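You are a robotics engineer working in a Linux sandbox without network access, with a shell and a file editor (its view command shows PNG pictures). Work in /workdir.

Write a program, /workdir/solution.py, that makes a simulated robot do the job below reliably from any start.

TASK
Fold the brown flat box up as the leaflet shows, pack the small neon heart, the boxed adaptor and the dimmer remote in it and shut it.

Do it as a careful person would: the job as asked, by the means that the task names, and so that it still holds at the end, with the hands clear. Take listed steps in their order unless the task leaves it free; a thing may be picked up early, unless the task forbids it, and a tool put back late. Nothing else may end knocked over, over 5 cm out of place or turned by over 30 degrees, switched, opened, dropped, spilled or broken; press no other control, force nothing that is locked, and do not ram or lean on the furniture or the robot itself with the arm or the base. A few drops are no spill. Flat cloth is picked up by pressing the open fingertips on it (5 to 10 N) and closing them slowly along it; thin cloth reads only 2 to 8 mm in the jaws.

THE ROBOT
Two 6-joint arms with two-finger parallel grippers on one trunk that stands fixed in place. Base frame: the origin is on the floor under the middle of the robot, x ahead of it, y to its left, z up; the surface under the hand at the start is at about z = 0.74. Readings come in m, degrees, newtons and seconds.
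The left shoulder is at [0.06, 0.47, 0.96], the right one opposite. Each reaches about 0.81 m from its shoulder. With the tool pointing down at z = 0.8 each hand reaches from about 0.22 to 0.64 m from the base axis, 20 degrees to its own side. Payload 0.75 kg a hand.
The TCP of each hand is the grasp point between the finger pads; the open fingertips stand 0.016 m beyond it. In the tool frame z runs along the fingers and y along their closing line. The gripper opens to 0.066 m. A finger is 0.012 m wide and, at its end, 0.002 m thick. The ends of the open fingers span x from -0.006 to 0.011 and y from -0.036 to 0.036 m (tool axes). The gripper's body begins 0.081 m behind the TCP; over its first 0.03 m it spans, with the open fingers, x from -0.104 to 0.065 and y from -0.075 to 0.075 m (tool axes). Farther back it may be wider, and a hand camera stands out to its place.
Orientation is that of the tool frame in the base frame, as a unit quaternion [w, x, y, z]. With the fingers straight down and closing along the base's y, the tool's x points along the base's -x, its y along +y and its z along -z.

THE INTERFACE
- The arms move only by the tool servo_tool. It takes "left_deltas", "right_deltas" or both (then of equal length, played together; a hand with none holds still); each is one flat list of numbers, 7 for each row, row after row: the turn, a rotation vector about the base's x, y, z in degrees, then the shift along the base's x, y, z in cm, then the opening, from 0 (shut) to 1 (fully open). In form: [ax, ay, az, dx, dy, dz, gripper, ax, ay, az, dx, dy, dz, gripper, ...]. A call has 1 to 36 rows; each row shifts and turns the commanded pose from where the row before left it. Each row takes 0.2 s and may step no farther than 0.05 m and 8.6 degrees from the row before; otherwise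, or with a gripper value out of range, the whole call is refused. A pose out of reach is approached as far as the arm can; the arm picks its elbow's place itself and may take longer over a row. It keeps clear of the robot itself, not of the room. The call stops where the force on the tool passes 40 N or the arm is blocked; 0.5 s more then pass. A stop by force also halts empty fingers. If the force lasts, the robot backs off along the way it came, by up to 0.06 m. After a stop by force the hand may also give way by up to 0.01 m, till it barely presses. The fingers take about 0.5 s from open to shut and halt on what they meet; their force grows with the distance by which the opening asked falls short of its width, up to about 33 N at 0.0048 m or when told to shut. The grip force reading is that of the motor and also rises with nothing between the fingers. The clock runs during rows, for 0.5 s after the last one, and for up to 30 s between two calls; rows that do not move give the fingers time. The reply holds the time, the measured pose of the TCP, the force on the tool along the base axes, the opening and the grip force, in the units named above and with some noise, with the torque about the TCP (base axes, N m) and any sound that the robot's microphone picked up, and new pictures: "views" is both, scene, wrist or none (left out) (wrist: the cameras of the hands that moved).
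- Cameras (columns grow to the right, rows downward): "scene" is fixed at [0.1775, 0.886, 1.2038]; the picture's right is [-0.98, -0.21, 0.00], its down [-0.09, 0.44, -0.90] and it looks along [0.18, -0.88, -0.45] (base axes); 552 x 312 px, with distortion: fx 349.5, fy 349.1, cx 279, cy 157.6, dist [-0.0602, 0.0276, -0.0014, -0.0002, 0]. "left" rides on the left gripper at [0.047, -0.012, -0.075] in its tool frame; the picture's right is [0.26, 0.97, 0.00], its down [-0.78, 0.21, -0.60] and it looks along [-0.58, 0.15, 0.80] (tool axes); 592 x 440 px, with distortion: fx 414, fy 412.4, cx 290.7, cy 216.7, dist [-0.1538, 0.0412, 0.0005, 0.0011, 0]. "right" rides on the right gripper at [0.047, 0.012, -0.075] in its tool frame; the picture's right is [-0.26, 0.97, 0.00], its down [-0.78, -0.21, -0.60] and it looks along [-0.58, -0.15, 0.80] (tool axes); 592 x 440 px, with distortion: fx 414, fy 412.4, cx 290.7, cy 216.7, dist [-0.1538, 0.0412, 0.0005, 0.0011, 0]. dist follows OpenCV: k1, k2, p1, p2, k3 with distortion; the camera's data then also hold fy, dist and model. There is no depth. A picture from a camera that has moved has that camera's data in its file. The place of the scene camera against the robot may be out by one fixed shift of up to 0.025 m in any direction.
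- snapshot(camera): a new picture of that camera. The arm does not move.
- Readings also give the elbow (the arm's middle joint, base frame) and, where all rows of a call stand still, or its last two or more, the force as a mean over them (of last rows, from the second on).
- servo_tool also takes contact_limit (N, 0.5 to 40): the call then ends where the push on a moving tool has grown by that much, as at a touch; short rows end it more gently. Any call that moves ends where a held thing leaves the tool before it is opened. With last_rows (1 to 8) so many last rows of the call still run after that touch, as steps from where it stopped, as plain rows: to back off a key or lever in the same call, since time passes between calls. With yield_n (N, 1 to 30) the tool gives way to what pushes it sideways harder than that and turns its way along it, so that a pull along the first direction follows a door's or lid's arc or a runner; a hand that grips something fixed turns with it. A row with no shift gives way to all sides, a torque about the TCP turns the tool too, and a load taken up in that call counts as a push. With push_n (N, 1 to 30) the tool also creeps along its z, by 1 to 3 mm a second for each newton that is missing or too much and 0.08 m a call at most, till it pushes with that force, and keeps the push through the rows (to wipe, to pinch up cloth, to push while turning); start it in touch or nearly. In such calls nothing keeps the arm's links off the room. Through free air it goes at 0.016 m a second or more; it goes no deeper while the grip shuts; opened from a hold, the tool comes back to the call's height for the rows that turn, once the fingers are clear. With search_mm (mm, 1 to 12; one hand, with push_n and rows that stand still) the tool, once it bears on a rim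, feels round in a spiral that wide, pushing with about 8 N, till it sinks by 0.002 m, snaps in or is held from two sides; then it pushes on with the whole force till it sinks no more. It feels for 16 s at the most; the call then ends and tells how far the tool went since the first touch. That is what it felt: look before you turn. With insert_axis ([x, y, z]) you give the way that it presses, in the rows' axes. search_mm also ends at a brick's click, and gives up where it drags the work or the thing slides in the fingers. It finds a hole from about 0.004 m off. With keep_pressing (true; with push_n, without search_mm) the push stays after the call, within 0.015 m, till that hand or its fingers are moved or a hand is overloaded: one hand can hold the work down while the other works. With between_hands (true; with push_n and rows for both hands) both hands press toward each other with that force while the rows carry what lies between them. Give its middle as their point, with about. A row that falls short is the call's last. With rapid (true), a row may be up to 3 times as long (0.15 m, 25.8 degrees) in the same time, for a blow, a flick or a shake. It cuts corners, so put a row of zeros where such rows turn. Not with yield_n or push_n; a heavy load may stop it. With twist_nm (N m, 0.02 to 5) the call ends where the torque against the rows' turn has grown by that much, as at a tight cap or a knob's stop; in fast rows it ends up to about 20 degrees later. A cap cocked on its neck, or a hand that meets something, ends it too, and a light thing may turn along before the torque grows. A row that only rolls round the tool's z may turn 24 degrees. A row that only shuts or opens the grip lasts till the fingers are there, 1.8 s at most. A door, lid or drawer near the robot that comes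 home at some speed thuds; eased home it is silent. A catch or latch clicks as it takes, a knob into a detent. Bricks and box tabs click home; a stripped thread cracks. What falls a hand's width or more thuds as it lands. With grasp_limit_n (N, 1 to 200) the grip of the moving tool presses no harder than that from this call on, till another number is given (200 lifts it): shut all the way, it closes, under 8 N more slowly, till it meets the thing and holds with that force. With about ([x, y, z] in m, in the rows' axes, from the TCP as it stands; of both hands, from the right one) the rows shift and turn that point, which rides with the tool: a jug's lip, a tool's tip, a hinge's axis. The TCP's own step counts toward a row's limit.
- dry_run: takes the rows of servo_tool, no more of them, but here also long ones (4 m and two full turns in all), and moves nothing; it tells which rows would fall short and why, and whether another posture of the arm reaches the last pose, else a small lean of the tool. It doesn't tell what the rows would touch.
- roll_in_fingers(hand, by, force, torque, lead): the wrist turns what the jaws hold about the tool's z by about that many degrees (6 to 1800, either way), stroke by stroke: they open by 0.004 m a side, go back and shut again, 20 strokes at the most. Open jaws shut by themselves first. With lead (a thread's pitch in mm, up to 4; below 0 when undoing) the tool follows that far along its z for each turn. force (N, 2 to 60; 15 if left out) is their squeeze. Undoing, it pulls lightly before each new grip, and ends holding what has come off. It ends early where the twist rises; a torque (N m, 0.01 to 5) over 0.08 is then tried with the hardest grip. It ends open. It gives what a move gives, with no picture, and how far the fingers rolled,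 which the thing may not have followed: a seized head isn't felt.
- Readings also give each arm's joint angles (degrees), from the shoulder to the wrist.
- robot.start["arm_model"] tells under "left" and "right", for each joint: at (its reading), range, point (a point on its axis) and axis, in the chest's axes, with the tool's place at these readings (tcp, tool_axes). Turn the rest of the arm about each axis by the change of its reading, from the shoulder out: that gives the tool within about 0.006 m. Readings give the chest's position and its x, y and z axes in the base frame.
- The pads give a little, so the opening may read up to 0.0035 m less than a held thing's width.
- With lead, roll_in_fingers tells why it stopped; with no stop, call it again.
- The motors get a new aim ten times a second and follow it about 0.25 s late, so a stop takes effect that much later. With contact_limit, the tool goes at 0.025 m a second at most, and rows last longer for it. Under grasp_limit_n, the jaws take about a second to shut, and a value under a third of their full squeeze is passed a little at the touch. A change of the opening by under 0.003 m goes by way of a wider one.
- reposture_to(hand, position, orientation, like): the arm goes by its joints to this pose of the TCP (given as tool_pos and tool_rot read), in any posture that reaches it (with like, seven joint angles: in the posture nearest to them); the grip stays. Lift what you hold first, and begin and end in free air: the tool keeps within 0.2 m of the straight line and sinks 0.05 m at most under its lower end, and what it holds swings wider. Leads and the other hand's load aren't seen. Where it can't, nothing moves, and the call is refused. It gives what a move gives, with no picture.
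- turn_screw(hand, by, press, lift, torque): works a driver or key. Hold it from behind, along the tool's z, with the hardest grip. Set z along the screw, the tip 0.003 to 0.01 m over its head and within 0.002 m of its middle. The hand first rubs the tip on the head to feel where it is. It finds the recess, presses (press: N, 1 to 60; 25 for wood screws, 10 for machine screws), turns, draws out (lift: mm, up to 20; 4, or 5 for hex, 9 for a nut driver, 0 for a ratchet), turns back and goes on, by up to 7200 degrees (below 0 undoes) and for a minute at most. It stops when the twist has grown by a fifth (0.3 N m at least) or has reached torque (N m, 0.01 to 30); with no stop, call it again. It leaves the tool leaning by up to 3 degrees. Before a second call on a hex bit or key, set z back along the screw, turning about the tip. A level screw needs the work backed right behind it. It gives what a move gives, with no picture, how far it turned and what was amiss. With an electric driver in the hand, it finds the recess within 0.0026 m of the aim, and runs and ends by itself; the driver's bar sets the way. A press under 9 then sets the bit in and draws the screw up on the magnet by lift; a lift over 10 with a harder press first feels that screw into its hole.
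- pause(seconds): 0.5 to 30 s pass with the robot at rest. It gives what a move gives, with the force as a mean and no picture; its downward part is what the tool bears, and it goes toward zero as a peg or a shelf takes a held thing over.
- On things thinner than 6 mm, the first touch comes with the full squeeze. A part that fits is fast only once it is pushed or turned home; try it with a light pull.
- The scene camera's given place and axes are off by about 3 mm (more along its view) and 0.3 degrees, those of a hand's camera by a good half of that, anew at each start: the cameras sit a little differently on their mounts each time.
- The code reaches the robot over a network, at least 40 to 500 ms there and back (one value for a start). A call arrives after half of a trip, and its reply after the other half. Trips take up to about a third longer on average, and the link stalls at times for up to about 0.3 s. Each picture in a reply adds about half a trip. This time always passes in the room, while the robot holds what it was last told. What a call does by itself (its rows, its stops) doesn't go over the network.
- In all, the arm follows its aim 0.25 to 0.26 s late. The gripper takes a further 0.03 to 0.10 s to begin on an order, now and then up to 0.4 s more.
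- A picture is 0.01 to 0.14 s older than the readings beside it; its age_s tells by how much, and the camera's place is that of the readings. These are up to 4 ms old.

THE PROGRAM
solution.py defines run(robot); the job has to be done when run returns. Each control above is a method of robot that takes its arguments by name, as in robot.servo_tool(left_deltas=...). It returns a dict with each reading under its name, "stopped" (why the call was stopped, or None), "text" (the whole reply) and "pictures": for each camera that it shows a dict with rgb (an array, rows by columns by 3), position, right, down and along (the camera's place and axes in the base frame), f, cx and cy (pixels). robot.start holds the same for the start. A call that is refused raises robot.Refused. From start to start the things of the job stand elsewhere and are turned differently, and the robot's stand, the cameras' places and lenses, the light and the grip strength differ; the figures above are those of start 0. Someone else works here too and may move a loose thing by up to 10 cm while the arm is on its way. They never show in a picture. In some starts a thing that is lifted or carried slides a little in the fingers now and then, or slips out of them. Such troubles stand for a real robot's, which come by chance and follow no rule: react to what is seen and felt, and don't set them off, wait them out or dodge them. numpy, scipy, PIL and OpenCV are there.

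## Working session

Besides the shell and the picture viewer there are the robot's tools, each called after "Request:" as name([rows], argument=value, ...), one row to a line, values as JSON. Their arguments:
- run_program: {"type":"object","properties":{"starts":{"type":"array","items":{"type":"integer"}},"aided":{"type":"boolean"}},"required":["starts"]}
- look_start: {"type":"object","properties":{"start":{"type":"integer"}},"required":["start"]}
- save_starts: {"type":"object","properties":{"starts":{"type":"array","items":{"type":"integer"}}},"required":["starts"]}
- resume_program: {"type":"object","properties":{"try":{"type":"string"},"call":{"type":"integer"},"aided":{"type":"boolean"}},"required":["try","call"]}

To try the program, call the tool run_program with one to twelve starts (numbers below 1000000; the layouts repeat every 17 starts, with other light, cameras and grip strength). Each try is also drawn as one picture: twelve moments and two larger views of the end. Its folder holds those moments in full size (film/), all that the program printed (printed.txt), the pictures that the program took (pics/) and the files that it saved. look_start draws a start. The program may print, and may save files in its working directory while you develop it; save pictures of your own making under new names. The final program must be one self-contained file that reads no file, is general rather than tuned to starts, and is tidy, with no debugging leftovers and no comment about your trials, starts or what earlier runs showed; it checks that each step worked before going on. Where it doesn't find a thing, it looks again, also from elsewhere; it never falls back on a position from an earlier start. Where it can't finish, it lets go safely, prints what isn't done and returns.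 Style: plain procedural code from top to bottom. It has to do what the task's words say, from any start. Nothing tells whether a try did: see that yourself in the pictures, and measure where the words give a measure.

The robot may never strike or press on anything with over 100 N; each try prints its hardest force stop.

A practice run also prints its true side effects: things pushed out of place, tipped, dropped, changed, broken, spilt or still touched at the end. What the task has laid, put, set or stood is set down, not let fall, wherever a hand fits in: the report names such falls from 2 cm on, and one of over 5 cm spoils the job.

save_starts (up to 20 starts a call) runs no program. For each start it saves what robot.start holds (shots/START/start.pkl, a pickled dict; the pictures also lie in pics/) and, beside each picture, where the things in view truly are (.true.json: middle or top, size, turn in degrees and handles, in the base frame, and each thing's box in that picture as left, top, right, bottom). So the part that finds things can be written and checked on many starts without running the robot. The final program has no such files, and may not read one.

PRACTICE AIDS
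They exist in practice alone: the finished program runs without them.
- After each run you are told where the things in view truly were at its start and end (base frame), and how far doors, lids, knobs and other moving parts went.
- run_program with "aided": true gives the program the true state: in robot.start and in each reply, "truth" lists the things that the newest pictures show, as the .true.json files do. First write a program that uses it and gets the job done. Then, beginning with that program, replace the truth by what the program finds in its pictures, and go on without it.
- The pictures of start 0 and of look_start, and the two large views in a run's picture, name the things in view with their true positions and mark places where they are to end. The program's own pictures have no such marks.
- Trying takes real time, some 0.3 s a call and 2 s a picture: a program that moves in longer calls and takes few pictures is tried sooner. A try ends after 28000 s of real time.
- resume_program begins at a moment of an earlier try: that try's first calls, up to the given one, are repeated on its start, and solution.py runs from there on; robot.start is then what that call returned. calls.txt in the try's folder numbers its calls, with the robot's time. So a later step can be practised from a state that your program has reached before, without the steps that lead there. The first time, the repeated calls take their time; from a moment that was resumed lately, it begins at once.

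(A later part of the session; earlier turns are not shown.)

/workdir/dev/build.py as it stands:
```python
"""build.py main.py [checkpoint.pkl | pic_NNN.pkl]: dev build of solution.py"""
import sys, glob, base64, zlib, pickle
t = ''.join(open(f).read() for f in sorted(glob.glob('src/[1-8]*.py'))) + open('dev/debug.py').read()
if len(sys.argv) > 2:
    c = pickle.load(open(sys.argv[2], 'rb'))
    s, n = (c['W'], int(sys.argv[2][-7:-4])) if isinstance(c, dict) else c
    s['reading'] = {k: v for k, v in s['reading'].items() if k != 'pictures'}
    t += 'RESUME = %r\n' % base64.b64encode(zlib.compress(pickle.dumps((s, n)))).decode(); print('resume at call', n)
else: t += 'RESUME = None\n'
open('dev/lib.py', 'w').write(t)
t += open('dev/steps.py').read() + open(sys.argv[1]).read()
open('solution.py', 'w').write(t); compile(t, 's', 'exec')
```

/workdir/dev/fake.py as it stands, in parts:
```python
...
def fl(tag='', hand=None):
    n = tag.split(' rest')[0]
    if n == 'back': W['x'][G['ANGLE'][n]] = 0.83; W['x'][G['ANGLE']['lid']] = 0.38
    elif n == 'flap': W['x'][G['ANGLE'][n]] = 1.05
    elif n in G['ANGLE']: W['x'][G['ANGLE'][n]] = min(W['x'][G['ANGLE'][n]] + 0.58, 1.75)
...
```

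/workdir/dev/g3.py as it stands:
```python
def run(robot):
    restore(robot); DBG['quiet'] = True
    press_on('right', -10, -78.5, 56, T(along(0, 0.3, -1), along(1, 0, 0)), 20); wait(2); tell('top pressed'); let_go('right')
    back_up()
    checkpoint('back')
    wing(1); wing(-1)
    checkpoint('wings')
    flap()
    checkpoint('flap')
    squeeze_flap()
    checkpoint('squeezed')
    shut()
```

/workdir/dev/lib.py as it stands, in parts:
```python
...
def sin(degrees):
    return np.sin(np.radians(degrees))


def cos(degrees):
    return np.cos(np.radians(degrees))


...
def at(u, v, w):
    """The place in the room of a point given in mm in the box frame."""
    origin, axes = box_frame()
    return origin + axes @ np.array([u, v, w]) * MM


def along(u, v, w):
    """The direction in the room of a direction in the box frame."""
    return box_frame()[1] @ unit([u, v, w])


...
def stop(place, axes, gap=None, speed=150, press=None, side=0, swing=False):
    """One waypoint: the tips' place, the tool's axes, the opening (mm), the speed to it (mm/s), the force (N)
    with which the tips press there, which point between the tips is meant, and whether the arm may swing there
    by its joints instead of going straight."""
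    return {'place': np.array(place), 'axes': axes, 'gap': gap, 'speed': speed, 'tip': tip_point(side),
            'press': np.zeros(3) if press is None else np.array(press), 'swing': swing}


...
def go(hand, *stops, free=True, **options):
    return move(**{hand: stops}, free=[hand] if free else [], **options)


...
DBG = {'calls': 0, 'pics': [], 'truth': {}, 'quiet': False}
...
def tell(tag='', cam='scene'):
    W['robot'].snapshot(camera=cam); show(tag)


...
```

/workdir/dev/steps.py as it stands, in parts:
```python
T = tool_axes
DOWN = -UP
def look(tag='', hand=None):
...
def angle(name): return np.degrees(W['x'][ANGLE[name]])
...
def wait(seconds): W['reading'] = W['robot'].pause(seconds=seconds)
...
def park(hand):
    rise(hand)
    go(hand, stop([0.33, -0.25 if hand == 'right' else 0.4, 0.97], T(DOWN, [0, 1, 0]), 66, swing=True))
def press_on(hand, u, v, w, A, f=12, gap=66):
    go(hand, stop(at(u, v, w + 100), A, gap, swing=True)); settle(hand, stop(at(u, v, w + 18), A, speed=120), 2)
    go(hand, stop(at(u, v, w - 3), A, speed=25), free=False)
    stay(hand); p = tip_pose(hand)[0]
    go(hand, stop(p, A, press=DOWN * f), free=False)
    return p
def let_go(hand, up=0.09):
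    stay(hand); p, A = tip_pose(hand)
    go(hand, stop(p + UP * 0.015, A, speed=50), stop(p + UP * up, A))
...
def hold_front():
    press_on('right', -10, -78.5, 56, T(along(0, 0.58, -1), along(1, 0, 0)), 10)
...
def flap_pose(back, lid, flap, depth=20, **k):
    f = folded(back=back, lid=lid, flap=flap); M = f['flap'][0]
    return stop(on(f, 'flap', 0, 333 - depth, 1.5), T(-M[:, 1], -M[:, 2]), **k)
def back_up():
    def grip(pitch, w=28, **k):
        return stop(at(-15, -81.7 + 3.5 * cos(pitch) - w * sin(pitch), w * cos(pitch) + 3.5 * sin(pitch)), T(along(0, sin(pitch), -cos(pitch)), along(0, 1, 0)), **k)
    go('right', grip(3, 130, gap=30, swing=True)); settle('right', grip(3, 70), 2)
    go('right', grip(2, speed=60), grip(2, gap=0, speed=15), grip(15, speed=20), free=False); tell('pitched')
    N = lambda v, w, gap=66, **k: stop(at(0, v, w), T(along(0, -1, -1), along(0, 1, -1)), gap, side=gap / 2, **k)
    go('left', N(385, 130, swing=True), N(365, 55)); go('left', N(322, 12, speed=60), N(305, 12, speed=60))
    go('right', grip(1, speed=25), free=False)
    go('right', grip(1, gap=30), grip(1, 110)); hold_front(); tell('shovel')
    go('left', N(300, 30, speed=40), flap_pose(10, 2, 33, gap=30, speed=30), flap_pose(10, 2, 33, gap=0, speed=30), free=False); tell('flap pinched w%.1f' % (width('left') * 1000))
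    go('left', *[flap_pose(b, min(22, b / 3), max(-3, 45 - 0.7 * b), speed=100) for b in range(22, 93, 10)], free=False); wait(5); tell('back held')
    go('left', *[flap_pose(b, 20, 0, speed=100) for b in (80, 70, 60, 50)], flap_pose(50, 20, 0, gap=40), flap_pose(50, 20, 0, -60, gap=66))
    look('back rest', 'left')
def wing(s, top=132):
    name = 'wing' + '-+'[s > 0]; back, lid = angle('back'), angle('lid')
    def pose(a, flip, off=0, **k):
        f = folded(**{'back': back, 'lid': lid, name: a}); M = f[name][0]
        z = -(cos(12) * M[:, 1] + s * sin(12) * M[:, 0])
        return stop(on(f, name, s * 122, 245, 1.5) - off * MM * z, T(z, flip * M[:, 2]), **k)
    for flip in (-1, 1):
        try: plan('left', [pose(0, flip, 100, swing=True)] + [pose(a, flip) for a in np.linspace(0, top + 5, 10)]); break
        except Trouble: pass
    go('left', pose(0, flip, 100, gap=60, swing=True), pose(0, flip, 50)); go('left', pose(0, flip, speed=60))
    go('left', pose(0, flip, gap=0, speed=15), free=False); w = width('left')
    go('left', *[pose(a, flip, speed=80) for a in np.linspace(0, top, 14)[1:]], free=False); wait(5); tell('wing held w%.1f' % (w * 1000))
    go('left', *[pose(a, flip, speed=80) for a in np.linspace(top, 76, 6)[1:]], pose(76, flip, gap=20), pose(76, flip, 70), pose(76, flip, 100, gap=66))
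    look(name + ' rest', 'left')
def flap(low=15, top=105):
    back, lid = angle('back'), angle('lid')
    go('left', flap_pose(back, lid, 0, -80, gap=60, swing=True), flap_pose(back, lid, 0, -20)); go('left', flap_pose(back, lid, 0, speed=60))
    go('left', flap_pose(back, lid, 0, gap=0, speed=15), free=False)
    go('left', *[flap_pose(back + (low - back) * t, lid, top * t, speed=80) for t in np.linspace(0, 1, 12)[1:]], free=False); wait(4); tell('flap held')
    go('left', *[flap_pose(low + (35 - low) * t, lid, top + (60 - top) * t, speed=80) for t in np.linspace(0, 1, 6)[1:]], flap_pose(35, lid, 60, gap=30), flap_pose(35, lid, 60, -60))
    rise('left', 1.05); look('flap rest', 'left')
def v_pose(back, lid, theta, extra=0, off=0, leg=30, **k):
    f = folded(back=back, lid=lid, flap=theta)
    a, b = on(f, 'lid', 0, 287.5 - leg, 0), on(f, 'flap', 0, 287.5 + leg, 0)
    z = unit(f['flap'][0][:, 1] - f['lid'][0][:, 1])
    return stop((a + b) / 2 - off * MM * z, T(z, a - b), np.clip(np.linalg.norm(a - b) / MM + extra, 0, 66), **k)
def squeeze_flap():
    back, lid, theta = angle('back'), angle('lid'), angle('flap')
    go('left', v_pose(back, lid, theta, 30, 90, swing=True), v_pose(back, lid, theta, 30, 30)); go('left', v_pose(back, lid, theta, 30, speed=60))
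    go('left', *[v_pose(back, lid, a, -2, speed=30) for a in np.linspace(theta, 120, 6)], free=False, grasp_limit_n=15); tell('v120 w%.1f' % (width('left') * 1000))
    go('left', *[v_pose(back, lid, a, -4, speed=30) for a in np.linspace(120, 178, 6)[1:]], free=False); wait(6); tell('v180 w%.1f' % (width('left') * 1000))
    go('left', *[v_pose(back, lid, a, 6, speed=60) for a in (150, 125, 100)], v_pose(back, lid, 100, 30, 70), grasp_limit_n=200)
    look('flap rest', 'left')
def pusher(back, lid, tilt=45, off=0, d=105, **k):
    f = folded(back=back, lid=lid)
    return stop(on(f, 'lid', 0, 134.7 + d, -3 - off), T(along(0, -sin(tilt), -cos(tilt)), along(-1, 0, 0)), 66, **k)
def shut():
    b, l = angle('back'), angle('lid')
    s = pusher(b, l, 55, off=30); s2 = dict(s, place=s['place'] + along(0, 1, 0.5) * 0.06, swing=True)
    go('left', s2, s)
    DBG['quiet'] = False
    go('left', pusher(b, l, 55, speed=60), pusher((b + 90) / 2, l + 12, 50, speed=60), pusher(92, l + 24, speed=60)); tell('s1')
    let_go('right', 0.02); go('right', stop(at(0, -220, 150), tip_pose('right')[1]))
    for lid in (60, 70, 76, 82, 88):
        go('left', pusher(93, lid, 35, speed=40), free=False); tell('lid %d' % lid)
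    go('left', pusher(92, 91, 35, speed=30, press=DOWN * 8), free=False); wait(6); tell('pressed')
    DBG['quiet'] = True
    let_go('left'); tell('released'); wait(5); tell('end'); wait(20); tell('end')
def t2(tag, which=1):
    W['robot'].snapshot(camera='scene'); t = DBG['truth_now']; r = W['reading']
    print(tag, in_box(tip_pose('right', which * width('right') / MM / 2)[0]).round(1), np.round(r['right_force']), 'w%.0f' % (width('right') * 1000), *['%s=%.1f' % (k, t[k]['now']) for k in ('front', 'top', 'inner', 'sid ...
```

Request:
resume_program(try="041_start4", call=259, aided=true)

```text
start 4: the program ran to its end; ended at 654 s after 89 calls; force stops 0; side effects: order box lid is still touched; picture: runs/042_start4/film.png
truly, at the start (base frame, m): brown flat box middle [0.391, 0.135, 0.741], turned -10.0 degrees; small neon heart middle [0.578, -0.184, 0.749], turned 95.0 degrees; brown flat box inside top [0.391, 0.137, 0.743], turned -10.0 degrees; boxed adaptor middle [0.445, -0.15, 0.752], turned -106.0 degrees; dimmer remote middle [0.322, -0.143, 0.748], turned -102.0 degrees; slotted deck middle [0.475, -0.35, 0.773], turned -90.0 degrees; brown flat box left side middle [0.27, 0.156, 0.741], turned to 0.0 degrees (shut 90.0, open 0.0); pink light bar middle [0.34, -0.355, 0.749], turned -90.0 degrees; deck rest middle [0.475, -0.35, 0.75], turned -90.0 degrees; brown flat box left front ear middle [0.252, 0.05, 0.741], turned to -0.0 degrees (shut 90.0, open 0.0); brown flat box front wall middle [0.373, 0.028, 0.741], turned to -0.0 degrees (shut 90.0, open 0.0); green light bar middle [0.295, -0.355, 0.749], turned -90.0 degrees; brown flat box wall top middle [0.368, -0.001, 0.741], turned to -0.0 degrees (shut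 90.0, open 0.0); brown flat box left back ear middle [0.288, 0.262, 0.741], turned to 0.0 degrees (shut 90.0, open 0.0); brown flat box back wall middle [0.409, 0.242, 0.741], turned to -0.0 degrees (shut 90.0, open 0.0); blue light bar middle [0.25, -0.355, 0.749], turned -90.0 degrees
truly, at the end (base frame, m): brown flat box middle [0.39, -0.181, 0.763], turned 13.0 degrees; small neon heart middle [0.578, -0.184, 0.749], turned 95.0 degrees; brown flat box inside top [0.389, -0.18, 0.764], turned 13.0 degrees; brown flat box lid flap middle [0.34, 0.015, 0.9], turned to 102.7 degrees (shut 90.0, open 0.0); brown flat box lid middle [0.348, -0.01, 0.83], turned to 33.2 degrees (shut 90.0, open 0.0); brown flat box left lid wing middle [0.256, -0.045, 0.841], turned to 74.3 degrees (shut 90.0, open 0.0); brown flat box right lid wing middle [0.446, -0.002, 0.848], turned to 74.6 degrees (shut 90.0, open 0.0); brown flat box left back ear middle [0.305, -0.115, 0.775], turned to 85.8 degrees (shut 90.0, open 0.0); brown flat box right back ear middle [0.437, -0.085, 0.78], turned to 84.8 degrees (shut 90.0, open 0.0); brown flat box wall top middle [0.403, -0.25, 0.827], turned to 80.1 degrees (shut 90.0, open 0.0); brown flat box back wall middle [0.366, -0.078, 0.76], turned to 28.3 degrees (shut 90.0, open 0.0); brown flat box right side middle [0.482, -0.156, 0.793], turned to 88.7 degrees (shut 90.0, open 0.0); brown flat box left side middle [0.293, -0.199, 0.786], turned to 88.7 degrees (shut 90.0, open 0.0); brown flat box inner wall middle [0.404, -0.25, 0.801], turned to 99.1 degrees (shut 90.0, open 0.0); brown flat box front wall middle [0.405, -0.257, 0.801], turned to 89.6 degrees (shut 90.0, open 0.0); deck rest middle [0.475, -0.35, 0.75], turned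 -90.0 degrees
truly, parts that move: brown flat box left side turns from 90 (shut) to 0 (open) degrees: 0 at the start, 0 to 91.3 on the way, 88.7 at the end; brown flat box left front ear turns from 90 (shut) to 0 (open) degrees: -0 at the start, -0.9 to 148.5 on the way, 89.6 at the end; brown flat box front wall turns from 90 (shut) to 0 (open) degrees: -0 at the start, -2.2 to 91.1 on the way, 89.6 at the end; brown flat box wall top turns from 90 (shut) to 0 (open) degrees: -0 at the start, -0.2 to 98.2 on the way, 80.1 at the end; brown flat box left back ear turns from 90 (shut) to 0 (open) degrees: 0 at the start, -0.9 to 147.3 on the way, 85.8 at the end; brown flat box back wall turns from 90 (shut) to 0 (open) degrees: -0 at the start, -1.7 to 69.8 on the way, 28.3 at the end; brown flat box right side turns from 90 (shut) to 0 (open) degrees: 85 at the start, 83.5 to 90.4 on the way, 88.7 at the end; brown flat box right back ear turns from 90 (shut) to 0 (open) degrees: -9.1 at the start, -9.1 to 145.6 on the way, 84.8 at the end
de+=89 side-=89 top=80
CHECKPOINT back 288
T294 wing held w2.0 (0.371, 0.107, 0.743, 0.0, 1) back=33 be+=86 flap=-10 front=90 fre+=90 inner=99 lid=18 side+=89 top=80 wing+=131
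T296 wing+ rest (0.371, 0.108, 0.742, 0.0, 0) be+=86 front=90 fre+=90 fre-=90 inner=99 lid=21 side+=89 side-=89 top=80 wing+=76
T302 wing held w2.0 (0.371, 0.108, 0.742, 0.0, 1) back=26 be-=87 flap=-9 front=90 fre+=90 fre-=90 inner=99 lid=24 side+=89 side-=89 top=80
T305 wing- rest None back=29 be-=87 flap=-2 inner=99 lid=20 side-=89 wing+=76 wing-=76
CHECKPOINT wings 305
T311 flap held None back=12 be-=87 flap=104 inner=99 lid=24 side-=89 top=80 wing+=76 wing-=76
T314 flap rest (0.371, 0.109, 0.741, 0.0, 0) back=24 be+=86 be-=87 flap=60 inner=99 lid=24 side+=89 side-=89 top=80 wing+=76 wing-=76
CHECKPOINT flap 314
T318 v120 w30.7 (0.371, 0.109, 0.741, 0.0, 0) back=13 be+=86 be-=87 flap=99 inner=99 lid=38 side+=89 side-=89 wing+=76 wing-=76
T321 v180 w4.0 (0.372, 0.108, 0.741, 0.0, 0) back=8 be+=86 be-=86 flap=172 inner=99 lid=45 side+=89 side-=89 top=80 wing+=76 wing-=76
T324 flap rest None back=20 be-=86 flap=103 inner=99 lid=24 side-=89 top=80 wing+=76 wing-=76
CHECKPOINT squeezed 324
#326 t606 l [ 26.5  30.1 134.4] e[26.5 27.5  8.7] F[-10.  31.  22.] w66.0 
T327 s1 None back=70 be-=88 flap=103 lid=53 side-=89 wing+=75 wing-=75
#328 t607 r [ 11.4 -99.5  76.4] e[0.8 1.  2. ] F[ 0. -0. -2.] w66.0 
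#329 t609 r [   2.  -219.   154.4] e[2.  1.  4.4] F[ 2.  3. -1.] w66.0 
#330 t611 l [-26.6 -40.6  93.1] e[-26.6 -28.  -13. ] F[-2.  4.  0.] w66.0 
T331 lid 60 None back=45 be-=86 flap=102 lid=33 side-=89 wing+=75 wing-=74
#332 t613 l [-23.1 -48.   79.9] e[-23.1 -27.8  -9.6] F[-3.  5.  4.] w66.0 
T333 lid 70 None back=30 be-=86 flap=102 lid=48 side-=89 wing+=75 wing-=74
#334 t614 l [-22.8 -50.6  69.6] e[-22.8 -27.3  -9.3] F[-2.  5.  6.] w66.0 
T335 lid 76 None back=18 flap=102 lid=60 side-=89 wing+=75 wing-=74
#336 t615 l [-23.1 -52.9  58.4] e[-23.1 -27.6  -9.6] F[-2.  4.  5.] w66.0 
T337 lid 82 None back=12 flap=102 lid=70 side-=89 wing+=75 wing-=74
#338 t617 l [-27.5 -55.2  44.1] e[-27.5 -29.  -13. ] F[-2.  2.  2.] w66.0 
T339 lid 88 None flap=102 inner=99 lid=37 wing+=75 wing-=74
#340 t618 l [-36.2 -45.5  23.8] e[-36.2 -20.3 -29.7] F[1. 1. 1.] w66.0 
T342 pressed None flap=103 inner=99 lid=31 top=80 wing+=75 wing-=74
T344 released None back=27 flap=103 lid=32 wing+=75 wing-=74
T346 end None back=28 flap=103 lid=33 wing+=75 wing-=74
T348 end None back=28 flap=103 lid=33 wing+=75 wing-=74
```

```bash
cd /workdir; head -8 runs/042_start4/printed.txt | cut -c1-200;  python3 - <<'E'
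from PIL import Image
import glob
fs=sorted(glob.glob('runs/042_start4/pics/*scene.png'))
print([f[-13:-10] for f in fs])
fs=fs[3:4]+fs[-15:-7]
ims=[Image.open(f).crop((130,0,430,240)).resize((450,360),Image.BICUBIC) for f in fs]
W=Image.new('RGB',(450*3,1080))
for k,i in enumerate(ims): W.paste(i,((k%3)*450,(k//3)*360))
W.save('tmp/a.png')
E
```

```text
T265 top pressed (0.37, 0.107, 0.742, 0.0, 0) be+=86 be-=87 front=89 inner=102 side+=88 side-=88 top=72
T271 pitched (0.369, 0.105, 0.759, 0.0, 12) be+=86 be-=86 front=90 inner=109 side+=88 side-=88 top=70
T281 shovel (0.371, 0.105, 0.742, 0.0, 0) be+=86 be-=86 front=90 inner=102 lid=4 side+=89 side-=89 top=78
T283 flap pinched w2.0 (0.371, 0.107, 0.744, 0.0, 2) be+=85 be-=86 flap=30 front=90 inner=99 lid=7 side+=89 side-=89 top=80
#284 t499 l [  1.6  12.5 211.5] e[ 1.6  4.  -6.4] F[-5.  6. -1.] w2.0 heard: click, click 
T286 back held (0.371, 0.107, 0.743, 0.0, 1) back=70 be-=88 flap=-7 front=90 inner=99 lid=50 side+=89 side-=89 top=80
T288 back rest (0.371, 0.107, 0.742, 0.0, 0) back=30 be+=86 be-=87 front=90 fre+=90 inner=99 lid=23 side+=89 side-=89 top=80
CHECKPOINT back 288
['313', '319', '329', '331', '334', '342', '350', '353', '359', '366', '369', '372', '375', '379', '381', '383', '385', '387', '390', '392', '394', '396']
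```

View /workdir/tmp/a.png

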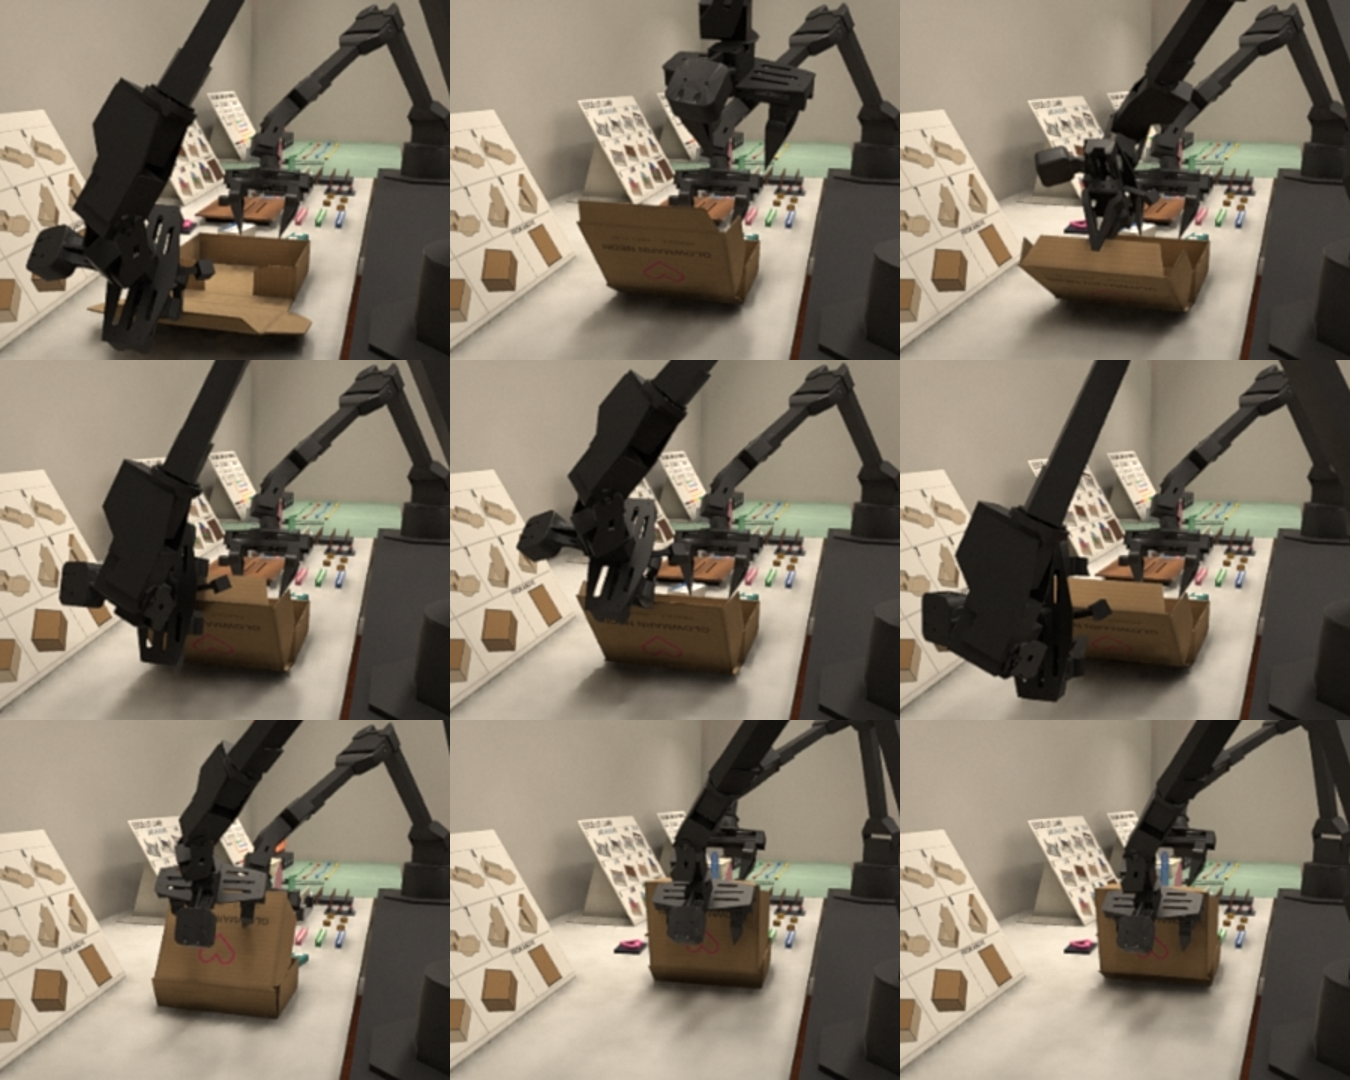

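```bash
cd /workdir
python3 - <<'E'
s=open('dev/steps.py').read()
a=s.index("    N = lambda v, w, gap=66, **k: stop(at(0, v, w), T(along(0, -1, -1)"); b=s.index("def wing(")
s=s[:a]+'''    def N(v, w, e=45, gap=66, **k):
        return stop(at(0, v, w), T(along(0, -cos(e), -sin(e)), along(0, sin(e), -cos(e))), gap, side=gap / 2, **k)
    arc = lambda e, r=196, **k: N(81.7 + r * cos(e), r * sin(e), max(45, e - 20), 66 if e < 60 else 40, **k)
    go('left', N(385, 130, swing=True), N(365, 55)); go('left', N(322, 12, speed=60), N(300, 12, speed=60))
    go('right', grip(1, speed=25), free=False)
    go('right', grip(1, gap=30), grip(1, 110)); hold_front(); tell('shovel')
    go('left', *[arc(e, 215 - 0.4 * min(e, 50), speed=90) for e in range(12, 103, 10)], free=False); wait(6); tell('back held')
    go('left', *[arc(e, speed=120) for e in (85, 70, 55, 48)], arc(48, 290))
    look('back rest', 'left')
def press_top():
    press_on('left', 0, -74, 58, T(DOWN, along(1, 0, 0)), 20); wait(2); tell('top pressed'); let_go('left')
    park('left')
'''+s[b:]
s=s.replace("def flap(low=15, top=105):","def flap(low=30, top=90):").replace("(35 - low) * t, lid, top + (60 - top)","(45 - low) * t, lid, top + (52 - top)").replace("flap_pose(35, lid, 60,","flap_pose(45, lid, 52,")
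s=s.replace("v_pose(back, lid, a, -2, speed=30)","v_pose(back, lid, a, -2, leg=30 - 6 * (a - theta) / (120 - theta), speed=30)").replace("v_pose(back, lid, a, -4, speed=30)","v_pose(back, lid, a, -4, leg=23, speed=30)").replace("v_pose(back, lid, a, 6, speed=60)","v_pose(back, lid, a, 6, leg=23, speed=60)")
a=s.index("def shut("); b=s.index("def t2(")
s=s[:a]+'''def shut():
    b, l = angle('back'), angle('lid')
    A = T(along(0, 1, -1), along(1, 0, 0))
    go('right', stop(at(0, -125, 85), A, 66)); go('right', stop(at(0, -95, 42, ), A, speed=60)); go('right', stop(at(0, -87, 42), A, speed=20))
    s = pusher(b, l, 65, off=25, d=35); s2 = dict(s, place=s['place'] + along(0, 1, 0.5) * 0.07, swing=True)
    go('left', s2, s)
    DBG['quiet'] = False
    go('left', pusher(b, l, 65, d=35, speed=60), pusher(75, l, 62, d=36, speed=40), pusher(96, max(l, 22), 58, d=42, speed=40), free=False); tell('s1')
    for lid, d, tilt in ((45, 55, 52), (62, 72, 46), (75, 90, 40), (84, 105, 35), (90, 115, 35)):
        go('left', pusher(95, lid, tilt, d=d, speed=30, press=DOWN * 3), free=False); tell('lid %d' % lid)
    go('left', pusher(92, 91, 35, d=115, speed=30, press=DOWN * 10), free=False); wait(6); tell('pressed')
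    DBG['quiet'] = True
    let_go('left'); tell('released'); go('right', stop(at(0, -125, 85), A)); wait(5); tell('end'); wait(20); tell('end')
'''+s[b:]
open('dev/steps.py','w').write(s)
s=open('dev/g3.py').read()
a=s.index("    press_on("); b=s.index("    back_up()")
s=s[:a]+"    park('right'); press_top()\n"+s[b:].replace("    shut()","    let_go('right'); shut()")
open('dev/g3.py','w').write(s)
E
sed -i "s/W\['x'\]\[G\['ANGLE'\]\[n\]\] = 0.83; W\['x'\]\[G\['ANGLE'\]\['lid'\]\] = 0.38/W['x'][G['ANGLE'][n]] = 0.9; W['x'][G['ANGLE']['lid']] = 0.05/" dev/fake.py
python3 dev/build.py dev/g3.py runs/041_start4/ck_backears.pkl; python3 dev/fake.py | tail -12
```

```text
resume at call 259
CHECKPOINT back 283
CHECKPOINT wings 295
CHECKPOINT flap 302
CHECKPOINT squeezed 308
fake {'t': 190.49999999999994, 'calls': 57}
```

```bash
cd /workdir; ls; ls dev src
```

```text
dev
pics
runs
shots
solution.py
src
start0
tmp
dev:
base.py
build.py
debug.py
e1.py
e2.py
e3.py
e4.py
e5.py
e6.py
e7.py
e8.py
e9.py
f1.py
f2.py
f3.py
f4.py
fake.py
fit0.py
g1.py
g2.py
g3.py
h1.py
h2.py
kin.py
lib.py
m.py
pv.py
rect.py
steps.py

src:
10_head.py
20_model.py
30_arms.py
40_see.py
```

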